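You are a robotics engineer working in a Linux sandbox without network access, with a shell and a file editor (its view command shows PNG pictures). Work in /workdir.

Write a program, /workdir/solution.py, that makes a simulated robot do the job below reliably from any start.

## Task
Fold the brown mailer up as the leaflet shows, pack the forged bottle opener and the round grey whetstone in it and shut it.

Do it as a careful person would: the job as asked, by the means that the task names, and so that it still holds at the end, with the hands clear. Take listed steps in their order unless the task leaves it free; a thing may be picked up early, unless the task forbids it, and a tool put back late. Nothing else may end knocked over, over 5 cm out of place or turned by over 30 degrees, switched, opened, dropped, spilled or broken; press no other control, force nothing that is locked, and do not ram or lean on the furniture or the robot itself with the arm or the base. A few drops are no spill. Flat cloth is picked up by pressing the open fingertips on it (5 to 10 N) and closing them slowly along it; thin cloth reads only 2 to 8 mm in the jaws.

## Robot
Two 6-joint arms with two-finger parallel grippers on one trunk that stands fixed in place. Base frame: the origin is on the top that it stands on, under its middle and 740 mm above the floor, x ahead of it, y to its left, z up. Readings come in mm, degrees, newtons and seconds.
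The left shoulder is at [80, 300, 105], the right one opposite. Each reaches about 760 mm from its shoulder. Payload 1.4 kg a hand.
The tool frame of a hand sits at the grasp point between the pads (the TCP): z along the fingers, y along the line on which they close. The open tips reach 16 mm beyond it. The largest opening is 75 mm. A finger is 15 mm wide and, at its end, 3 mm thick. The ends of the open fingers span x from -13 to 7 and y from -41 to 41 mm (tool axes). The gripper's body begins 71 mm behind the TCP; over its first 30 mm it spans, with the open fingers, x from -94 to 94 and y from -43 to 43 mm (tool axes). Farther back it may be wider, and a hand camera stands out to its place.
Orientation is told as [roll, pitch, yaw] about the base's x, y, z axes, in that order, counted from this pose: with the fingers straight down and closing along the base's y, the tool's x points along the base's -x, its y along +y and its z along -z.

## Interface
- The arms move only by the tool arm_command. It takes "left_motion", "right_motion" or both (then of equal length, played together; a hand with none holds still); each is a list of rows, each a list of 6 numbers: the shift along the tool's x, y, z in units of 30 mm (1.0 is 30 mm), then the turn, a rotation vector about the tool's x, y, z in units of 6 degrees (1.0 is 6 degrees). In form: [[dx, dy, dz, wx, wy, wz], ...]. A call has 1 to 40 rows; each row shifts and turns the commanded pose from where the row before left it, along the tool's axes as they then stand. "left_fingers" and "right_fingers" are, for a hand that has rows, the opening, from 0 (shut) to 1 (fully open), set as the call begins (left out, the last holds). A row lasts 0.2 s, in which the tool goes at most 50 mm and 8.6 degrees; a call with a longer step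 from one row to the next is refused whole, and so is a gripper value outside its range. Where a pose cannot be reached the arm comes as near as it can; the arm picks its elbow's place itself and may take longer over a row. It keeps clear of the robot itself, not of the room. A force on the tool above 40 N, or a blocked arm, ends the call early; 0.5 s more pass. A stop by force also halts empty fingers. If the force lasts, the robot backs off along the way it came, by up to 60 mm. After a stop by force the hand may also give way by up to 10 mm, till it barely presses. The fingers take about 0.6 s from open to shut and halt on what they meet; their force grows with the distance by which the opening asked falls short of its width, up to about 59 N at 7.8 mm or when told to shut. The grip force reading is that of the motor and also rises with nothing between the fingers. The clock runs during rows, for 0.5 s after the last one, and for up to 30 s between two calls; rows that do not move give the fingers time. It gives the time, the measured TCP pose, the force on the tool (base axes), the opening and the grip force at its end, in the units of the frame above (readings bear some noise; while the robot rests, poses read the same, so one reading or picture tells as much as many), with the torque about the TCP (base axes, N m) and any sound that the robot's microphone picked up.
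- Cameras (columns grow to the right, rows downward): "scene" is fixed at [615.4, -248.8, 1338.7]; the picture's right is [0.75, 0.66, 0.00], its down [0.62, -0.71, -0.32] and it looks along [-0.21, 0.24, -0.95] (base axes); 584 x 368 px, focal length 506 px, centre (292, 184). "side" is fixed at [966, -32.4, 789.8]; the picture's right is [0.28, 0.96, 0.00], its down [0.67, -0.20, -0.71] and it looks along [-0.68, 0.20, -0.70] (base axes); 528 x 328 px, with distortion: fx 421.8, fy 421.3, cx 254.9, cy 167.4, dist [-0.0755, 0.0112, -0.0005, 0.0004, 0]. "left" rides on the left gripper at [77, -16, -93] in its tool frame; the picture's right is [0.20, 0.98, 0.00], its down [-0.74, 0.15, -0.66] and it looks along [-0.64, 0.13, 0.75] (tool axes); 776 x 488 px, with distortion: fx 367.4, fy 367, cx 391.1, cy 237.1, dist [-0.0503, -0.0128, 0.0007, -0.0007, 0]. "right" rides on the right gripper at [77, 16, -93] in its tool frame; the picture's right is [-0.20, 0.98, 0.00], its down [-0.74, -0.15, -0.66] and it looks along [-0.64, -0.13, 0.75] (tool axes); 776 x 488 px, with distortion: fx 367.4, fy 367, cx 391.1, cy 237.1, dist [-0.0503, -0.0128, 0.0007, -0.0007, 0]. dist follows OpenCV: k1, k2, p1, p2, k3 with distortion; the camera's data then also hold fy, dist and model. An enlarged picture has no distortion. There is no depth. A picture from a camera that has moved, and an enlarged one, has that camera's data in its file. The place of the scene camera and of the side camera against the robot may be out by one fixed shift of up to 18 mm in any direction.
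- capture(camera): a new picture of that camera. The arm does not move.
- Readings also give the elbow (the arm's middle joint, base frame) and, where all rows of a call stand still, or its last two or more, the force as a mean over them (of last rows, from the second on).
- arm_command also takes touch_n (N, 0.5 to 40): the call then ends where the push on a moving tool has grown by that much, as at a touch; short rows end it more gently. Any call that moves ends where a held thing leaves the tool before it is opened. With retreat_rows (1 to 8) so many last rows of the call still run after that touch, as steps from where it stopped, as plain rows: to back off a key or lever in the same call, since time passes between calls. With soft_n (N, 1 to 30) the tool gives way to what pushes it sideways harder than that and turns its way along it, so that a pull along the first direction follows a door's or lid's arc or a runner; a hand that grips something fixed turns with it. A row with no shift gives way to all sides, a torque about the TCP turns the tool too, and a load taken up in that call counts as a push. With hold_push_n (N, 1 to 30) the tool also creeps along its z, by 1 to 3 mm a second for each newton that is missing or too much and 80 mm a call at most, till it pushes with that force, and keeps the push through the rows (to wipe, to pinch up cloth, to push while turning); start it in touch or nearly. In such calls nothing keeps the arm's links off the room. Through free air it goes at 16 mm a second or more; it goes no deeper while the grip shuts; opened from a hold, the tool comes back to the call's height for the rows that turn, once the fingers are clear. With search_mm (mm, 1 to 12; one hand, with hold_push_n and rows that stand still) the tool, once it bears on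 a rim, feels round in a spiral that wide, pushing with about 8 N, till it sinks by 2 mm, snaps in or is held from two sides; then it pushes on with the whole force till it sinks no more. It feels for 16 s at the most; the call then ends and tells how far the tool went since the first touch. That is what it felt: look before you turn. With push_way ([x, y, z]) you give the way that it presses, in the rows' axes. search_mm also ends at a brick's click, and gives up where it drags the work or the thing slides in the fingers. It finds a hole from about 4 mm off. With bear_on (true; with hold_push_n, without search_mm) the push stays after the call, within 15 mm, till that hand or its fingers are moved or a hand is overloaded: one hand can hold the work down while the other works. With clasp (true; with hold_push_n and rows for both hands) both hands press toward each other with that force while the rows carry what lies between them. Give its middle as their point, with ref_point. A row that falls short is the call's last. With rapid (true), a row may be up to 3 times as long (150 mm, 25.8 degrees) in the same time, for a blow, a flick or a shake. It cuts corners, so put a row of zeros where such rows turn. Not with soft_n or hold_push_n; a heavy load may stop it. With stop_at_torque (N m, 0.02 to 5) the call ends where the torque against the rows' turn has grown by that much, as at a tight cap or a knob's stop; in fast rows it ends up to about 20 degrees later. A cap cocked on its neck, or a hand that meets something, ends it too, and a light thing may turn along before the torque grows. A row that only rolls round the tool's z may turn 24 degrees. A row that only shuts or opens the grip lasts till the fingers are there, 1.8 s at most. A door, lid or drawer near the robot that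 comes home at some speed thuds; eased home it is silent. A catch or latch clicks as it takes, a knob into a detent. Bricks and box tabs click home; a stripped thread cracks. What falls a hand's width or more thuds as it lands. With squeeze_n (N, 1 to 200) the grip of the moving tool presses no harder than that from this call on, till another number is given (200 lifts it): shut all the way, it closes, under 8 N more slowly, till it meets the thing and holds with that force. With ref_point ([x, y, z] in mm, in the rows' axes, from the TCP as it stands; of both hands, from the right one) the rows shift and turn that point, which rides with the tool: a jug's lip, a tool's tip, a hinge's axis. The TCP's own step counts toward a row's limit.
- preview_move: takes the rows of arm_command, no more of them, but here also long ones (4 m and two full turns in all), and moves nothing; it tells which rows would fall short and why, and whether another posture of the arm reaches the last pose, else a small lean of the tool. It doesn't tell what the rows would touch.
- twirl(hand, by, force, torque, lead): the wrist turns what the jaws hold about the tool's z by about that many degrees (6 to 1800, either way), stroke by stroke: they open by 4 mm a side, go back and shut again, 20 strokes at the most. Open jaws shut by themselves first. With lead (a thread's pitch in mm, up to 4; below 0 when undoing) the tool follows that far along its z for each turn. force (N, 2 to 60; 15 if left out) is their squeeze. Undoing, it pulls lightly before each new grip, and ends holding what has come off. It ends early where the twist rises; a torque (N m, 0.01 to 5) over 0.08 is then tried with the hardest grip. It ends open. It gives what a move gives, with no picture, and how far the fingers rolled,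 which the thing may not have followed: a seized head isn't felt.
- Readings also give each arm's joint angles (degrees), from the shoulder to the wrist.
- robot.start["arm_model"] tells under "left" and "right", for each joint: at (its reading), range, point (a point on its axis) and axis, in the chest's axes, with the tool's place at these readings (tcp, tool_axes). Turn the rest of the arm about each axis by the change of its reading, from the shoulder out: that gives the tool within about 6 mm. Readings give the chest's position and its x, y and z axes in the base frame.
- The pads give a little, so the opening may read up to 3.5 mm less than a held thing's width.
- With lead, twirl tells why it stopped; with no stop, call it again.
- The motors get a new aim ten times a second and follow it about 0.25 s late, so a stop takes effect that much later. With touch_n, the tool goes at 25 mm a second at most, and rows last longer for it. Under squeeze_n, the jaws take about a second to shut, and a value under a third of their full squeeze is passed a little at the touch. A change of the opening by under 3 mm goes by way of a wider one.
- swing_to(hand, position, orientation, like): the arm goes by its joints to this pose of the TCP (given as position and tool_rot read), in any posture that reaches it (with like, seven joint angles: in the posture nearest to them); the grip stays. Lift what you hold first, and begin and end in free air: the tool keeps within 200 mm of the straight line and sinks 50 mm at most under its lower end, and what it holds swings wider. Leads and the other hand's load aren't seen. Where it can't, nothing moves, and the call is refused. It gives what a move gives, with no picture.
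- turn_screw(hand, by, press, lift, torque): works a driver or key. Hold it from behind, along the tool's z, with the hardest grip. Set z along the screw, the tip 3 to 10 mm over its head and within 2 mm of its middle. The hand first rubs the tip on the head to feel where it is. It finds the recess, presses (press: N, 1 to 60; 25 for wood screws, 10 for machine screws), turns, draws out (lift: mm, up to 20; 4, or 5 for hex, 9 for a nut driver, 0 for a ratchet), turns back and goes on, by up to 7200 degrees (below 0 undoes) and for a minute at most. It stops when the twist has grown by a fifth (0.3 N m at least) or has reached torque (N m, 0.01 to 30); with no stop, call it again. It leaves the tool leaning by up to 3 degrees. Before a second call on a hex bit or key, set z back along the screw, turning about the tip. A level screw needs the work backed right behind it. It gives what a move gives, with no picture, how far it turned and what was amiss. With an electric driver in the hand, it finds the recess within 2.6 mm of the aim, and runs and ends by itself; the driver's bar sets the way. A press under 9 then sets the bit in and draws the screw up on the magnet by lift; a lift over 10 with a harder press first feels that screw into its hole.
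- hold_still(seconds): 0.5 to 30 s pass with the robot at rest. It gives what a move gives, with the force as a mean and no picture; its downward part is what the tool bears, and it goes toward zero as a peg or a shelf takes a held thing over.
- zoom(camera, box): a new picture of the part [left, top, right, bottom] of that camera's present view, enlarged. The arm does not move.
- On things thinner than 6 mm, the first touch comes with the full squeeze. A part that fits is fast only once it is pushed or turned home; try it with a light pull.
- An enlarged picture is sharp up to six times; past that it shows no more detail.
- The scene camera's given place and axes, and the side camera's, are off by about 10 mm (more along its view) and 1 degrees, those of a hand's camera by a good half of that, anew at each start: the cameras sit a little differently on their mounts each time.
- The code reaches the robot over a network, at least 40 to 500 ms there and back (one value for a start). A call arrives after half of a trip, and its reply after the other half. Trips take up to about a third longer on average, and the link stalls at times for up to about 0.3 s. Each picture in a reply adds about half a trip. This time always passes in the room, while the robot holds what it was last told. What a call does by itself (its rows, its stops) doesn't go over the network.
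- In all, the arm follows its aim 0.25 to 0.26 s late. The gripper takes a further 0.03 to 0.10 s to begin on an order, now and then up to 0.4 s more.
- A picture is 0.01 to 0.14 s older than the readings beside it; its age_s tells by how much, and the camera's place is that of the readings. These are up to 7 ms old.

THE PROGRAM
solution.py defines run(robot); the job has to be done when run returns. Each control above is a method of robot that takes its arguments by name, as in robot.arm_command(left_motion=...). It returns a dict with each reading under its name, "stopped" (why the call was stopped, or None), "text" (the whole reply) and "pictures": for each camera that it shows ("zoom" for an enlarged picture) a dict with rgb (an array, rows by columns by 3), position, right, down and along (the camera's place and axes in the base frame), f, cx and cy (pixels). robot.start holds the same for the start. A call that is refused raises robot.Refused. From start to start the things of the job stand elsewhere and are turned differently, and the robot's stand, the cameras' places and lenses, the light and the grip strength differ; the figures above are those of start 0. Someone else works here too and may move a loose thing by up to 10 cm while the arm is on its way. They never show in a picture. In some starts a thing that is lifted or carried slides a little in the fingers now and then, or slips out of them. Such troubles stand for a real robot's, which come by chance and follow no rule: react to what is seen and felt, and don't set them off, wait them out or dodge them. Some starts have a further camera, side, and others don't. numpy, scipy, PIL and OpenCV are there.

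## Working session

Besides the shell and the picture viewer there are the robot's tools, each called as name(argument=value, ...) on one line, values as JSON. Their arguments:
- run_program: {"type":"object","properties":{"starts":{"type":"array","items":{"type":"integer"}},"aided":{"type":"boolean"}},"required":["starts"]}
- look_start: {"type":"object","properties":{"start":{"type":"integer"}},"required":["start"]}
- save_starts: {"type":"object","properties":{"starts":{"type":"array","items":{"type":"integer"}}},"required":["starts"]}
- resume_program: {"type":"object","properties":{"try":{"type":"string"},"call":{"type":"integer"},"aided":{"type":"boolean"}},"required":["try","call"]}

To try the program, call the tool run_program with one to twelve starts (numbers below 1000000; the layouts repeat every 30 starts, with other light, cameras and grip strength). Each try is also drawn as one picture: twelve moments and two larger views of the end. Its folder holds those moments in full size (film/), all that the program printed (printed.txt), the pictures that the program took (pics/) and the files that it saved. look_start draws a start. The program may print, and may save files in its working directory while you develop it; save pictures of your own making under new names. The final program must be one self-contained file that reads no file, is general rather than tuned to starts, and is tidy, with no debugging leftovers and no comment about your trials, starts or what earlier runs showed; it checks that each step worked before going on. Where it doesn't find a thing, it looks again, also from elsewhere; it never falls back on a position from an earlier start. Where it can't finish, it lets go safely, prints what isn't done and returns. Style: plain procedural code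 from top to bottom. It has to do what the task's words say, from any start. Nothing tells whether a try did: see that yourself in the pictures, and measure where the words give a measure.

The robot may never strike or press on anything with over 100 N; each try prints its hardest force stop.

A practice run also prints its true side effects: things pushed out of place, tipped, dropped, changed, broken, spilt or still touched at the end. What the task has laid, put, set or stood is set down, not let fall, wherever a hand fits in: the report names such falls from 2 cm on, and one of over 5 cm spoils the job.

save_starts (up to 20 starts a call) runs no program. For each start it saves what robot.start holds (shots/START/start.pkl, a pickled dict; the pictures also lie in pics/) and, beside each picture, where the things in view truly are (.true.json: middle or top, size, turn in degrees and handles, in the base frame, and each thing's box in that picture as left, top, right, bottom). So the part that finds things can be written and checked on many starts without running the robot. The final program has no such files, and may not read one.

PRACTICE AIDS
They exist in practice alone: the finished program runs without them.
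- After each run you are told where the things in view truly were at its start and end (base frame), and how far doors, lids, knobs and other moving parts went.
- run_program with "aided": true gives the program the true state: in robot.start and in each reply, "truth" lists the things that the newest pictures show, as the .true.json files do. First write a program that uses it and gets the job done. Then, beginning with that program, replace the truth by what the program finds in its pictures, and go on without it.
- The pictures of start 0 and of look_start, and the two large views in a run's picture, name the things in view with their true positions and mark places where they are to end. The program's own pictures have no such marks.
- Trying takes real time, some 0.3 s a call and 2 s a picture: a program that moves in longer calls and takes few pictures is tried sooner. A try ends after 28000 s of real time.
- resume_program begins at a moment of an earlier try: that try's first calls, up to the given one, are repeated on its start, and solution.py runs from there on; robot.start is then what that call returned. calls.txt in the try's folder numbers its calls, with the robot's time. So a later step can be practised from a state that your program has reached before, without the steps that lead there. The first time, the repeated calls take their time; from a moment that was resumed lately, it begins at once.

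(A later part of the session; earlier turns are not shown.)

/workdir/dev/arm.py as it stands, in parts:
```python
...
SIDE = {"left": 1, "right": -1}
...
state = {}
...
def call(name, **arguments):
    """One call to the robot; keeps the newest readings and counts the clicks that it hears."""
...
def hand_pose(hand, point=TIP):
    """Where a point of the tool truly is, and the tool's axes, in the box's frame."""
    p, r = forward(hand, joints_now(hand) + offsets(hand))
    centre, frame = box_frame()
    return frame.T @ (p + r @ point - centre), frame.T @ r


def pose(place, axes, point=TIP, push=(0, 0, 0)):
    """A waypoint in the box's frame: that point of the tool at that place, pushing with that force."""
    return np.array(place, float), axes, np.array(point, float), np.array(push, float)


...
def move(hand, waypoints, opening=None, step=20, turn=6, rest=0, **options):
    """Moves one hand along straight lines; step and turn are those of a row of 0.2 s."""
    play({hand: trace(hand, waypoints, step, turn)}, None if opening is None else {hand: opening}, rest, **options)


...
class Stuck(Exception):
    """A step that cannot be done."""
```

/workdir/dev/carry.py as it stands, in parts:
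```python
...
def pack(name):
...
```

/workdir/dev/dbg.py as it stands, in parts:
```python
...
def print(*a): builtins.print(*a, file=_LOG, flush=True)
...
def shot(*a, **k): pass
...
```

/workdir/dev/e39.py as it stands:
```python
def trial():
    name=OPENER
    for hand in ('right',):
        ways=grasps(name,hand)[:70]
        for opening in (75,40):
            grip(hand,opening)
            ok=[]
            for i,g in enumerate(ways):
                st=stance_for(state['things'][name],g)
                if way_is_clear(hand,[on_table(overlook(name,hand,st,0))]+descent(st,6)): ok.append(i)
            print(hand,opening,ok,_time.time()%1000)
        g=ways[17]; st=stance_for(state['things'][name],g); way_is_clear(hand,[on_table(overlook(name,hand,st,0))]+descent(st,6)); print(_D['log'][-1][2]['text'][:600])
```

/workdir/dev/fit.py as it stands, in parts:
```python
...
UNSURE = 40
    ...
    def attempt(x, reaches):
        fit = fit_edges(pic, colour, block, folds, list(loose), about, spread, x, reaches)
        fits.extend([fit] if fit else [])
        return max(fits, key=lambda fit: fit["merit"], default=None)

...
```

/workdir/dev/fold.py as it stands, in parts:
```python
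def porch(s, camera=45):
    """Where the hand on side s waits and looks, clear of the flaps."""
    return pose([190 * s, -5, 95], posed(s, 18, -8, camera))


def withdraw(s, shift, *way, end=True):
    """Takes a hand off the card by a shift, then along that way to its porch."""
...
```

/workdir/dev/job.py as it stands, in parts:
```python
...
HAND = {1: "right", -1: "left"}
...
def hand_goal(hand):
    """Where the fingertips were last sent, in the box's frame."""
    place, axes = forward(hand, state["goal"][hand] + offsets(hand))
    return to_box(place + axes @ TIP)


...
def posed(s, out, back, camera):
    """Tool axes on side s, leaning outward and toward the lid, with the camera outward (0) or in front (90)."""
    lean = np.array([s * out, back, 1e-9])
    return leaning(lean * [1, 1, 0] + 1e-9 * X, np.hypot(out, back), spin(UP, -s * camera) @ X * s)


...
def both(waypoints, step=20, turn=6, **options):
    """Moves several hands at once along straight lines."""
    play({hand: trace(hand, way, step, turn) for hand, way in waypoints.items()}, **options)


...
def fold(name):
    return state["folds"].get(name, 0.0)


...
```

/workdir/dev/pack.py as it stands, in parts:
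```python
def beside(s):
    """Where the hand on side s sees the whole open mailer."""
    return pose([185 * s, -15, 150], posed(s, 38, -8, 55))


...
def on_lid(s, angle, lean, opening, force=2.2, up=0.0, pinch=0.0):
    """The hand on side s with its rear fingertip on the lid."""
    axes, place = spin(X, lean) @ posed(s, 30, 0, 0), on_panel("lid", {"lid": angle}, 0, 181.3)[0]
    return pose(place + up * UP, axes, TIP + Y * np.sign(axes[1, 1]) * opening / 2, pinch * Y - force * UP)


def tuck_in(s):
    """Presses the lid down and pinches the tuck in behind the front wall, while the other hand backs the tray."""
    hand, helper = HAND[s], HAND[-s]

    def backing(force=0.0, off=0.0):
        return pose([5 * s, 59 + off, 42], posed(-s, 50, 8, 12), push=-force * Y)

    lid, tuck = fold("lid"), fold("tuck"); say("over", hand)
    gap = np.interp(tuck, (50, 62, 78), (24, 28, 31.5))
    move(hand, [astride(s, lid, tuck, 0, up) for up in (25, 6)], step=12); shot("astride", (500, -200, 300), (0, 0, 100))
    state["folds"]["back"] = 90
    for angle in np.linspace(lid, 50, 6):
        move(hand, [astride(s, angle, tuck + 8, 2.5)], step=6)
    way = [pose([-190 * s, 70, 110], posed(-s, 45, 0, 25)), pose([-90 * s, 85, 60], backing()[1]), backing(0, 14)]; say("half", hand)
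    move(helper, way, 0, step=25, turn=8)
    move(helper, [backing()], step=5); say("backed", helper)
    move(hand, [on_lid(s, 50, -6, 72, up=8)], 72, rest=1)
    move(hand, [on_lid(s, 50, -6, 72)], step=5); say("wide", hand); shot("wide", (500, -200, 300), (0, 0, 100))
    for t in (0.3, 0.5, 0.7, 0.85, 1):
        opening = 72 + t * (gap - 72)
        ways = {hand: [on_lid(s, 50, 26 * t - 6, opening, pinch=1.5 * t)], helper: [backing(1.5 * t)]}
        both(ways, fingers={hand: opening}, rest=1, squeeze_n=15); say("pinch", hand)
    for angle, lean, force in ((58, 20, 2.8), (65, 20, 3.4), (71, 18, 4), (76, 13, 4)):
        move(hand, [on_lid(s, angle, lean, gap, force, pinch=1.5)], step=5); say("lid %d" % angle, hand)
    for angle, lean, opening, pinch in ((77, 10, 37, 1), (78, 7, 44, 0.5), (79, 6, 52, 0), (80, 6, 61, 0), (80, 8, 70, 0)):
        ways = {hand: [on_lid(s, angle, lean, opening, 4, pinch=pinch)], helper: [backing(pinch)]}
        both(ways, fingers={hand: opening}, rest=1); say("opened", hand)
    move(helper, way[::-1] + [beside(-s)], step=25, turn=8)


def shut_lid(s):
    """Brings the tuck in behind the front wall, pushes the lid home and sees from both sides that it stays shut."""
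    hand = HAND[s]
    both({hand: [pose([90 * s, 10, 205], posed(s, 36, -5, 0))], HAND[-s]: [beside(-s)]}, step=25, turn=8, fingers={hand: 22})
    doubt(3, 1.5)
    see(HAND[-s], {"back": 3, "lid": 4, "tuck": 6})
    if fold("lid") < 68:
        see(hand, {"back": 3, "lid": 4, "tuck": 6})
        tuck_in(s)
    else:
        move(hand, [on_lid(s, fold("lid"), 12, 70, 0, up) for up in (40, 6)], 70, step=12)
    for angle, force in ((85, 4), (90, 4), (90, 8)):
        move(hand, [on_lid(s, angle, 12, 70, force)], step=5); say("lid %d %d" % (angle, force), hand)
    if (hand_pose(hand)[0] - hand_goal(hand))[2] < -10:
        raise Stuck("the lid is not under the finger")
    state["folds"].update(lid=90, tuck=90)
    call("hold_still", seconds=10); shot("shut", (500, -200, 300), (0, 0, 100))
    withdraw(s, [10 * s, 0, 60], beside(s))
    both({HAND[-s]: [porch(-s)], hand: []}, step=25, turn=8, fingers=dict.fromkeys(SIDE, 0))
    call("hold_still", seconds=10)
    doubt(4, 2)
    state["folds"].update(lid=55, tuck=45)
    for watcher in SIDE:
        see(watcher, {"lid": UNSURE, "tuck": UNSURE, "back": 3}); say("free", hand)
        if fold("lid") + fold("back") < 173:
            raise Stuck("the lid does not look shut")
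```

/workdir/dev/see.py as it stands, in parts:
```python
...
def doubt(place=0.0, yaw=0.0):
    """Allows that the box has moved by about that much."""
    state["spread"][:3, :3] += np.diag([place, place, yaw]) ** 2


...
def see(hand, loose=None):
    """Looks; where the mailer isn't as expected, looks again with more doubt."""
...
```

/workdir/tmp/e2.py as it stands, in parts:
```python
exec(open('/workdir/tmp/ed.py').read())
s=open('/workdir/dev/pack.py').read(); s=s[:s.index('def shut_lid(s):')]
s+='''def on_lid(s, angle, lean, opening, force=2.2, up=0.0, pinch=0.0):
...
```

```bash
cd /workdir && python3 - <<'E'
s=open('dev/pack.py').read()
a=s.index('    for angle, lean, force in ((58, 20, 2.8)')
b=s.index('def shut_lid')
s=s[:a]+'''    pull = 1.5
    for angle, lean, force, slack in ((50, 20, 2.2, 6.5), (58, 20, 2.8, 3.5), (65, 20, 3.4, 3.5), (71, 18, 4, 9), (76, 13, 4, 9)):
        for again in range(3):
            if again or angle > 50:
                move(hand, [on_lid(s, angle, lean, gap, force, pinch=pull)], step=5); say("lid %d %.1f" % (angle, pull), hand)
            drag = (hand_goal(hand) - hand_pose(hand)[0])[1]
            if drag < slack or pull > 4.5:
                break
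            pull += np.clip(0.3 * (drag - slack + 2), 0, 1.5)
    for angle, lean, opening, share in ((77, 10, 37, 0.67), (78, 7, 44, 0.33), (79, 6, 52, 0), (80, 6, 61, 0), (80, 8, 70, 0)):
        ways = {hand: [on_lid(s, angle, lean, opening, 4, pinch=share * pull)], helper: [backing(1.5 * share)]}
        both(ways, fingers={hand: opening}, rest=1); say("opened", hand)
    move(helper, way[::-1] + [beside(-s)], step=25, turn=8)


def push_home(s, force, seconds):
    """Brings the tuck in behind the front wall and pushes the lid home. Gives the degrees by which it then stands proud."""
    hand = HAND[s]
    both({hand: [pose([90 * s, 10, 205], posed(s, 36, -5, 0))], HAND[-s]: [beside(-s)]}, step=25, turn=8, fingers={hand: 22})
    doubt(3, 1.5)
    see(HAND[-s], {"back": 3, "lid": 4, "tuck": 6})
    if fold("lid") < 68:
        see(hand, {"back": 3, "lid": 4, "tuck": 6})
        tuck_in(s)
    else:
        move(hand, [on_lid(s, fold("lid"), 12, 70, 0, up) for up in (40, 6)], 70, step=12)
    for angle, push in ((85, 4), (90, 4), (90, force)):
        move(hand, [on_lid(s, angle, 12, 70, push)], step=5); say("lid %d %d" % (angle, push), hand)
    if (hand_pose(hand)[0] - hand_goal(hand))[2] < -10:
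        raise Stuck("the lid is not under the finger")
    state["folds"].update(lid=90, tuck=90)
    call("hold_still", seconds=seconds); shot("shut", (500, -200, 300), (0, 0, 100))
    withdraw(s, [10 * s, 0, 60], beside(s))
    both({HAND[-s]: [porch(-s)], hand: []}, step=25, turn=8, fingers=dict.fromkeys(SIDE, 0))
    call("hold_still", seconds=10)
    doubt(4, 2)
    state["folds"].update(lid=55, tuck=45)
    proud = 0
    for watcher in SIDE:
        see(watcher, {"lid": UNSURE, "tuck": UNSURE, "back": 3}); say("free", hand)
        proud = max(proud, 180 - fold("lid") - fold("back"))
        if proud > 7:
            raise Stuck("the lid does not look shut")
    return proud


def shut_lid(s):
    """Shuts the lid; where it stays a little proud, presses it once more, harder and longer."""
    if push_home(s, 8, 10) > 3:
        push_home(s, 12, 25)
'''
s=s.replace('''    """Presses the lid down and pinches the tuck in behind the front wall, while the other hand backs the tray."""''','''    """Presses the lid down and pinches the tuck in behind the front wall, while the other hand backs the tray.
    Where the tuck drags the hand forward, the hand pulls harder before it goes on."""''')
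open('dev/pack.py','w').write(s)
open('dev/e40.py','w').write('''def trial():
    print(attempt(shut_lid, [1], ["lid", "tuck"]))
    print("second press"); print(push_home(1, 12, 25)); call("capture", camera="scene"); say("end")
''')
E
diff <(tail -n +177 bak/082/pack.py) /dev/null | head; python3 dev/build.py e40 081_start130:s17 081_start180:s17
```

```text
1d0
<             raise Stuck("the lid does not look shut")
081_start130 call 469 capture
081_start180 call 444 capture
```

resume_program(try="081_start130", call=469, aided=true)

```text
start 130: the program ran to its end; ended at 1431 s after 246 calls; force stops 0; side effects: none; picture: runs/083_start130/film.png
truly, at the start (base frame, mm): brown mailer middle [395.0, 111.0, 2.0], turned 63.0 degrees; forged bottle opener middle [168.0, 24.0, 9.0], turned -69.0 degrees; brown mailer inside top [391.0, 112.0, 3.0], turned 63.0 degrees; round grey whetstone middle [652.0, 352.0, 9.0], turned 17.0 degrees; leaflet middle [389.0, 589.0, 133.0], turned 30.0 degrees; brown mailer left inner wall middle [307.0, -61.0, 2.0], turned to 0.0 degrees (shut 90.0, open 0.0); brown mailer left front ear middle [413.0, -31.0, 2.0], turned to -0.0 degrees (shut 90.0, open 0.0); brown mailer left wall top middle [321.0, -33.0, 2.0], turned to 0.0 degrees (shut 90.0, open 0.0); brown mailer left outer wall middle [336.0, -3.0, 2.0], turned to -0.0 degrees (shut 90.0, open 0.0); brown mailer left back ear middle [269.0, 42.0, 2.0], turned to 0.0 degrees (shut 90.0, open 0.0); brown mailer front wall middle [467.0, 73.0, 2.0], turned to -0.0 degrees (shut 90.0, open 0.0); brown mailer right lid wing middle [299.0, 281.0, 2.0], turned to 0.0 degrees (shut 90.0, open 0.0); brown mailer left lid wing middle [200.0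, 88.0, 2.0], turned to 0.0 degrees (shut 90.0, open 0.0); brown mailer tuck flap middle [182.0, 219.0, 2.0], turned to -0.0 degrees (shut 90.0, open 0.0)
truly, at the end (base frame, mm): brown mailer middle [199.0, -7.0, 2.0], turned -80.0 degrees; forged bottle opener middle [192.0, -30.0, 12.0], turned -73.0 degrees; brown mailer inside top [203.0, -6.0, 3.0], turned -80.0 degrees; round grey whetstone middle [212.0, 29.0, 12.0], turned 18.0 degrees; brown mailer left wall top middle [182.0, 87.0, 60.0], turned to 92.7 degrees (shut 90.0, open 0.0); brown mailer right wall top middle [215.0, -101.0, 60.0], turned to 92.5 degrees (shut 90.0, open 0.0); brown mailer left lid wing middle [181.0, 76.0, 72.0], turned to 94.7 degrees (shut 90.0, open 0.0); brown mailer right lid wing middle [210.0, -92.0, 72.0], turned to 92.2 degrees (shut 90.0, open 0.0); brown mailer left back ear middle [211.0, 92.0, 29.0], turned to 89.5 degrees (shut 90.0, open 0.0); brown mailer left outer wall middle [182.0, 90.0, 31.0], turned to 89.6 degrees (shut 90.0, open 0.0); brown mailer right back ear middle [243.0, -96.0, 29.0], turned to 89.5 degrees (shut 90.0, open 0.0); brown mailer right outer wall middle [215.0, -104.0, 31.0], turned to 89.5 degrees (shut 90.0, open 0.0); brown mailer left inner wall middle [183.0, 83.0, 31.0], turned to 86.6 degrees (shut 90.0, open 0.0); brown mailer right inner wall middle [214.0, -97.0, 31.0], turned to 86.8 degrees (shut 90.0, open 0.0); brown mailer left front ear middle [154.0, 82.0, 29.0], turned to 89.5 degrees (shut 90.0, open 0.0); brown mailer right front ear middle [186.0, -106.0, 29.0], turned to 89.5 degrees (shut 90.0, open 0.0)
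truly, parts that move: brown mailer left inner wall turns from 90 (shut) to 0 (open) degrees: 0 at the start, 0 to 119.2 on the way, 86.6 at the end; brown mailer left front ear turns from 90 (shut) to 0 (open) degrees: -0 at the start, -4.7 to 146.4 on the way, 89.5 at the end; brown mailer left wall top turns from 90 (shut) to 0 (open) degrees: 0 at the start, 0 to 98.7 on the way, 92.7 at the end; brown mailer left outer wall turns from 90 (shut) to 0 (open) degrees: -0 at the start, -0.1 to 90.4 on the way, 89.6 at the end; brown mailer left back ear turns from 90 (shut) to 0 (open) degrees: 0 at the start, -0.1 to 144.1 on the way, 89.5 at the end; brown mailer front wall turns from 90 (shut) to 0 (open) degrees: -0 at the start, -1.5 to 137.1 on the way, 91.3 at the end; brown mailer right lid wing turns from 90 (shut) to 0 (open) degrees: 0 at the start, -1.7 to 156.4 on the way, 92.2 at the end; brown mailer left lid wing turns from 90 (shut) to 0 (open) degrees: 0 at the start, -1.1 to 160.6 on the way, 94.7 at the end
```

```bash
cd /workdir && cp dev/pack.py dev/pack_083_untested.txt && cp bak/082/pack.py dev/pack.py && cp bak/082/solution.py solution.py && cmp solution.py runs/082_start245/solution.py && echo "same as the tested file" && python3 -c "import ast;ast.parse(open('solution.py').read());print('parses')" && grep -E "^(pinch|lid |Trouble|True|False|second|Traceback|.*Stuck)|look.*tuck=" runs/083_start130/log.txt | sed -E 's/ ~?(fe|be|outer|top|inner|wing)[+-]=[-0-9]+//g; s/good.*dq \[[^]]*\]//; s/\| box \[[^]]*\]//' | cut -c1-130 | head -90
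```

```text
same as the tested file
parses
   look left 471  back=92(1) lid=4(1) tuck=61(1)
   look right 472  back=91(1) lid=8(1) tuck=59(1)
pinch #484 t959 R [  1 -29 105] w61 off [ 1  0 -1]  2.0 0 front=87 tuck=72 back=91 lid=52
pinch #485 t960 R [  2 -27 103] w49 off [ 2 -3  0]  2.0 0 front=87 tuck=79 back=91 lid=54
pinch #486 t961 R [  3 -27 102] w41 off [ 3 -8 -1]  2.0 0 front=87 tuck=83 back=91 lid=57
pinch #487 t962 R [  3 -27 100] w33 off [  3 -11  -1]  2.0 0 front=87 tuck=91 back=91 lid=59
pinch #488 t964 R [  1 -27 106] w27 off [  1 -14   4]  2.0 0 front=89 tuck=89 back=91 lid=58
lid 50 3.0 #489 t965 R [  1 -26 104] w27 off [  1 -13   2]  2.0 0 front=89 tuck=91 back=91 lid=59
lid 50 4.5 #490 t966 R [  1 -24 105] w27 off [  1 -12   3]  2.0 0 front=89 tuck=95 back=91 lid=58
lid 58 6.0 #491 t967 R [  1 -24 103] w27 off [ 1 -5  9]  2.0 0 front=89 tuck=100 back=91 lid=59
lid 65 6.0 #492 t968 R [  1 -24 101] w27 off [ 1 -2 15]  2.0 0 front=89 tuck=100 back=91 lid=59
lid 71 6.0 #493 t969 R [  0 -25  98] w27 off [ 0  1 17]  2.0 0 front=89 tuck=100 back=91 lid=59
lid 76 6.0 #494 t970 R [ -4 -20  98] w28 off [-4  8 23]  2.0 0 front=89 tuck=100 back=91 lid=59
lid 85 4 #501 t981 R [  3 -48  61] w70 off [3 3 0]  2.0 0 front=89 tuck=54 back=91 lid=85
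lid 90 4 #502 t982 R [  2 -49  59] w70 off [2 3 4]  2.0 0 front=89 tuck=46 back=91 lid=85
lid 90 8 #503 t983 R [  3 -49  58] w70 off [3 3 3]  2.0 0 front=89 tuck=41 back=91 lid=86
   look left 508  lid=51(1) tuck=52(1) back=93(1)
Trouble: the lid does not look shut.
   look left 520  front=90(1) back=93(1) lid=51(1) tuck=52(1)
   look right 521  front=91(1) back=92(1) lid=51(1) tuck=46(2)
   look left 523  back=92(0) lid=51(1) tuck=50(1)
   look right 524  back=92(1) lid=52(2) tuck=51(1)
pinch #536 t1060 R [  5 -33 101] w60 off [ 5 -4 -4]  2.0 0 front=90 tuck=60 back=91 lid=60
pinch #537 t1062 R [  6 -31  98] w50 off [ 6 -7 -5]  2.0 0 front=90 tuck=70 back=91 lid=61
pinch #538 t1063 R [  6 -27  97] w39 off [ 6 -8 -5]  2.0 0 front=90 tuck=65 back=91 lid=71
pinch #539 t1064 R [  6 -28  97] w36 off [  6 -13  -5]  2.0 0 front=90 tuck=65 back=91 lid=71
pinch #540 t1066 R [  7 -32  94] w25 off [  7 -20  -8]  2.0 0 front=90 tuck=66 back=91 lid=72
lid 50 3.0 #541 t1067 R [  7 -31  93] w26 off [  7 -19  -9]  2.0 0 front=90 tuck=66 back=91 lid=72
lid 50 4.5 #542 t1068 R [  9 -28  94] w26 off [  9 -17  -9]  2.0 0 front=90 tuck=69 back=91 lid=72
lid 58 6.0 #543 t1069 R [  9 -29  88] w26 off [  9 -12  -7]  2.0 0 front=90 tuck=69 back=91 lid=75
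lid 65 6.0 #544 t1070 R [  9 -30  81] w26 off [ 9 -9 -6]  2.0 0 front=90 tuck=69 back=91 lid=79
lid 71 6.0 #545 t1071 R [  9 -31  73] w26 off [ 9 -6 -8]  2.0 0 front=90 tuck=68 back=91 lid=83
lid 76 6.0 #546 t1072 R [  9 -30  71] w26 off [ 9 -4 -5]  2.0 0 front=91 tuck=65 back=91 lid=84
lid 85 4 #553 t1082 R [  6 -47  62] w70 off [6 4 1]  2.0 0 front=91 tuck=51 back=91 lid=86
lid 90 4 #554 t1083 R [  5 -48  60] w70 off [5 4 6]  2.0 0 front=91 tuck=47 back=91 lid=86
lid 90 8 #555 t1084 R [  6 -48  59] w70 off [6 4 5]  2.0 0 front=91 tuck=45 back=91 lid=86
   look left 560  lid=52(1) tuck=51(1) back=93(0)
Trouble: the lid does not look shut.
   look left 572  front=91(1) back=93(1) lid=51(1) tuck=51(1)
   look right 573  front=93(0) back=92(1) lid=52(1) tuck=51(1)
   look left 575  back=92(0) lid=52(1) tuck=51(1)
   look right 576  back=92(1) lid=52(2) tuck=51(1)
pinch #588 t1161 R [  7 -34 100] w58 off [ 7 -5 -5]  2.0 0 front=91 tuck=60 back=91 lid=60
pinch #589 t1162 R [  7 -33  97] w50 off [ 7 -9 -6]  2.0 0 front=91 tuck=67 back=91 lid=62
pinch #590 t1163 R [  6 -27  97] w40 off [ 6 -8 -6]  2.0 0 front=91 tuck=68 back=91 lid=69
pinch #591 t1164 R [  6 -29  95] w31 off [  6 -14  -7]  2.0 0 front=91 tuck=65 back=91 lid=72
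pinch #592 t1166 R [  6 -30  92] w30 off [  6 -19 -10]  2.0 0 front=91 tuck=65 back=91 lid=74
lid 50 3.0 #593 t1167 R [  8 -30  92] w24 off [  8 -19 -10]  2.0 0 front=91 tuck=65 back=91 lid=73
lid 50 4.5 #594 t1168 R [  9 -29  92] w24 off [  9 -17 -10]  2.0 0 front=91 tuck=65 back=91 lid=73
lid 58 6.0 #595 t1169 R [ 12 -26  85] w24 off [12 -9 -9]  2.0 0 front=91 tuck=65 back=91 lid=77
lid 65 6.0 #596 t1170 R [ 12 -28  79] w24 off [12 -6 -9]  2.0 0 front=91 tuck=65 back=91 lid=81
lid 71 6.0 #597 t1171 R [ 12 -28  71] w24 off [ 12  -3 -10]  2.0 0 front=91 tuck=65 back=91 lid=84
lid 76 6.0 #598 t1172 R [ 12 -28  70] w24 off [12 -1 -6]  2.0 0 front=91 tuck=65 back=91 lid=84
lid 85 4 #605 t1182 R [  7 -46  60] w70 off [7 5 0]  2.0 0 front=91 tuck=51 back=91 lid=86
lid 90 4 #606 t1184 R [  7 -46  59] w70 off [7 6 4]  2.0 0 front=91 tuck=48 back=91 lid=86
lid 90 8 #607 t1185 R [  8 -47  58] w70 off [8 5 3]  2.0 0 front=91 tuck=45 back=91 lid=86
   look left 612  lid=53(1) tuck=51(1) back=91(0)
Trouble: the lid does not look shut.
   look left 624  front=92(1) back=93(1) lid=51(1) tuck=52(1)
   look right 625  front=93(1) back=91(1) lid=53(1) tuck=47(1)
   look left 627  back=92(0) lid=52(1) tuck=50(1)
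   look right 628  back=92(1) lid=53(2) tuck=51(2)
pinch #640 t1263 R [  6 -35 100] w60 off [ 6 -6 -6]  2.0 0 front=91 tuck=61 back=91 lid=60
pinch #641 t1264 R [  7 -33  97] w49 off [ 7 -9 -6]  2.0 0 front=91 tuck=68 back=91 lid=62
pinch #642 t1265 R [  5 -27  97] w40 off [ 5 -8 -5]  2.0 0 front=91 tuck=63 back=91 lid=71
pinch #643 t1267 R [  7 -31  94] w32 off [  7 -15  -8]  2.0 0 front=91 tuck=64 back=91 lid=72
pinch #644 t1268 R [  7 -32  91] w30 off [  7 -20 -11]  2.0 0 front=91 tuck=65 back=91 lid=73
lid 50 3.0 #645 t1269 R [  8 -33  91] w25 off [  8 -21 -12]  2.0 0 front=91 tuck=66 back=91 lid=73
lid 50 4.5 #646 t1270 R [  8 -31  91] w25 off [  8 -20 -11]  2.0 0 front=91 tuck=69 back=91 lid=73
lid 58 6.0 #647 t1271 R [  8 -26  88] w25 off [ 8 -9 -6]  2.0 0 front=91 tuck=59 back=91 lid=78
lid 65 6.0 #648 t1272 R [  7 -28  82] w24 off [ 7 -6 -5]  2.0 0 front=91 tuck=59 back=91 lid=82
lid 71 6.0 #649 t1273 R [  6 -28  74] w24 off [ 6 -4 -7]  2.0 0 front=91 tuck=54 back=91 lid=86
lid 76 6.0 #650 t1274 R [  2 -28  73] w24 off [ 2 -1 -3]  2.0 0 front=91 tuck=53 back=91 lid=86
lid 85 4 #657 t1285 R [  3 -49  61] w70 off [3 2 0]  2.0 0 front=91 tuck=51 back=91 lid=86
lid 90 4 #658 t1286 R [  3 -49  59] w70 off [3 3 5]  2.0 0 front=91 tuck=48 back=91 lid=86
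lid 90 8 #659 t1287 R [  3 -50  59] w70 off [3 2 4]  2.0 0 front=91 tuck=47 back=91 lid=86
   look left 664  lid=52(1) tuck=52(1) back=92(0)
Trouble: the lid does not look shut.
False
second press
   look left 675  back=92(0) lid=52(1) tuck=52(1)
   look right 676  back=92(1) lid=52(1) tuck=51(1)
pinch #688 t1355 R [  6 -35  99] w60 off [ 6 -6 -7]  2.0 0 front=91 tuck=61 back=91 lid=59
pinch #689 t1356 R [  6 -34  97] w48 off [  6 -10  -7]  2.0 0 front=91 tuck=70 back=91 lid=61
pinch #690 t1358 R [  6 -30  96] w40 off [  6 -11  -7]  2.0 0 front=91 tuck=69 back=91 lid=69
pinch #691 t1359 R [  6 -27  95] w32 off [  6 -12  -7]  2.0 0 front=91 tuck=59 back=91 lid=74
pinch #692 t1361 R [  5 -29  93] w27 off [  5 -17  -9]  2.0 0 front=91 tuck=59 back=91 lid=75
lid 50 3.0 #693 t1362 R [  5 -26  94] w26 off [  5 -15  -9]  2.0 0 front=91 tuck=59 back=91 lid=75
lid 50 4.5 #694 t1364 R [  4   1 105] w27 off [ 4 12  3]  2.0 0 front=91 tuck=58 back=91 lid=63
lid 58 4.5 #695 t1366 R [ 4 -1 99] w26 off [ 4 17  4]  2.0 0 front=91 tuck=58 back=91 lid=67
```

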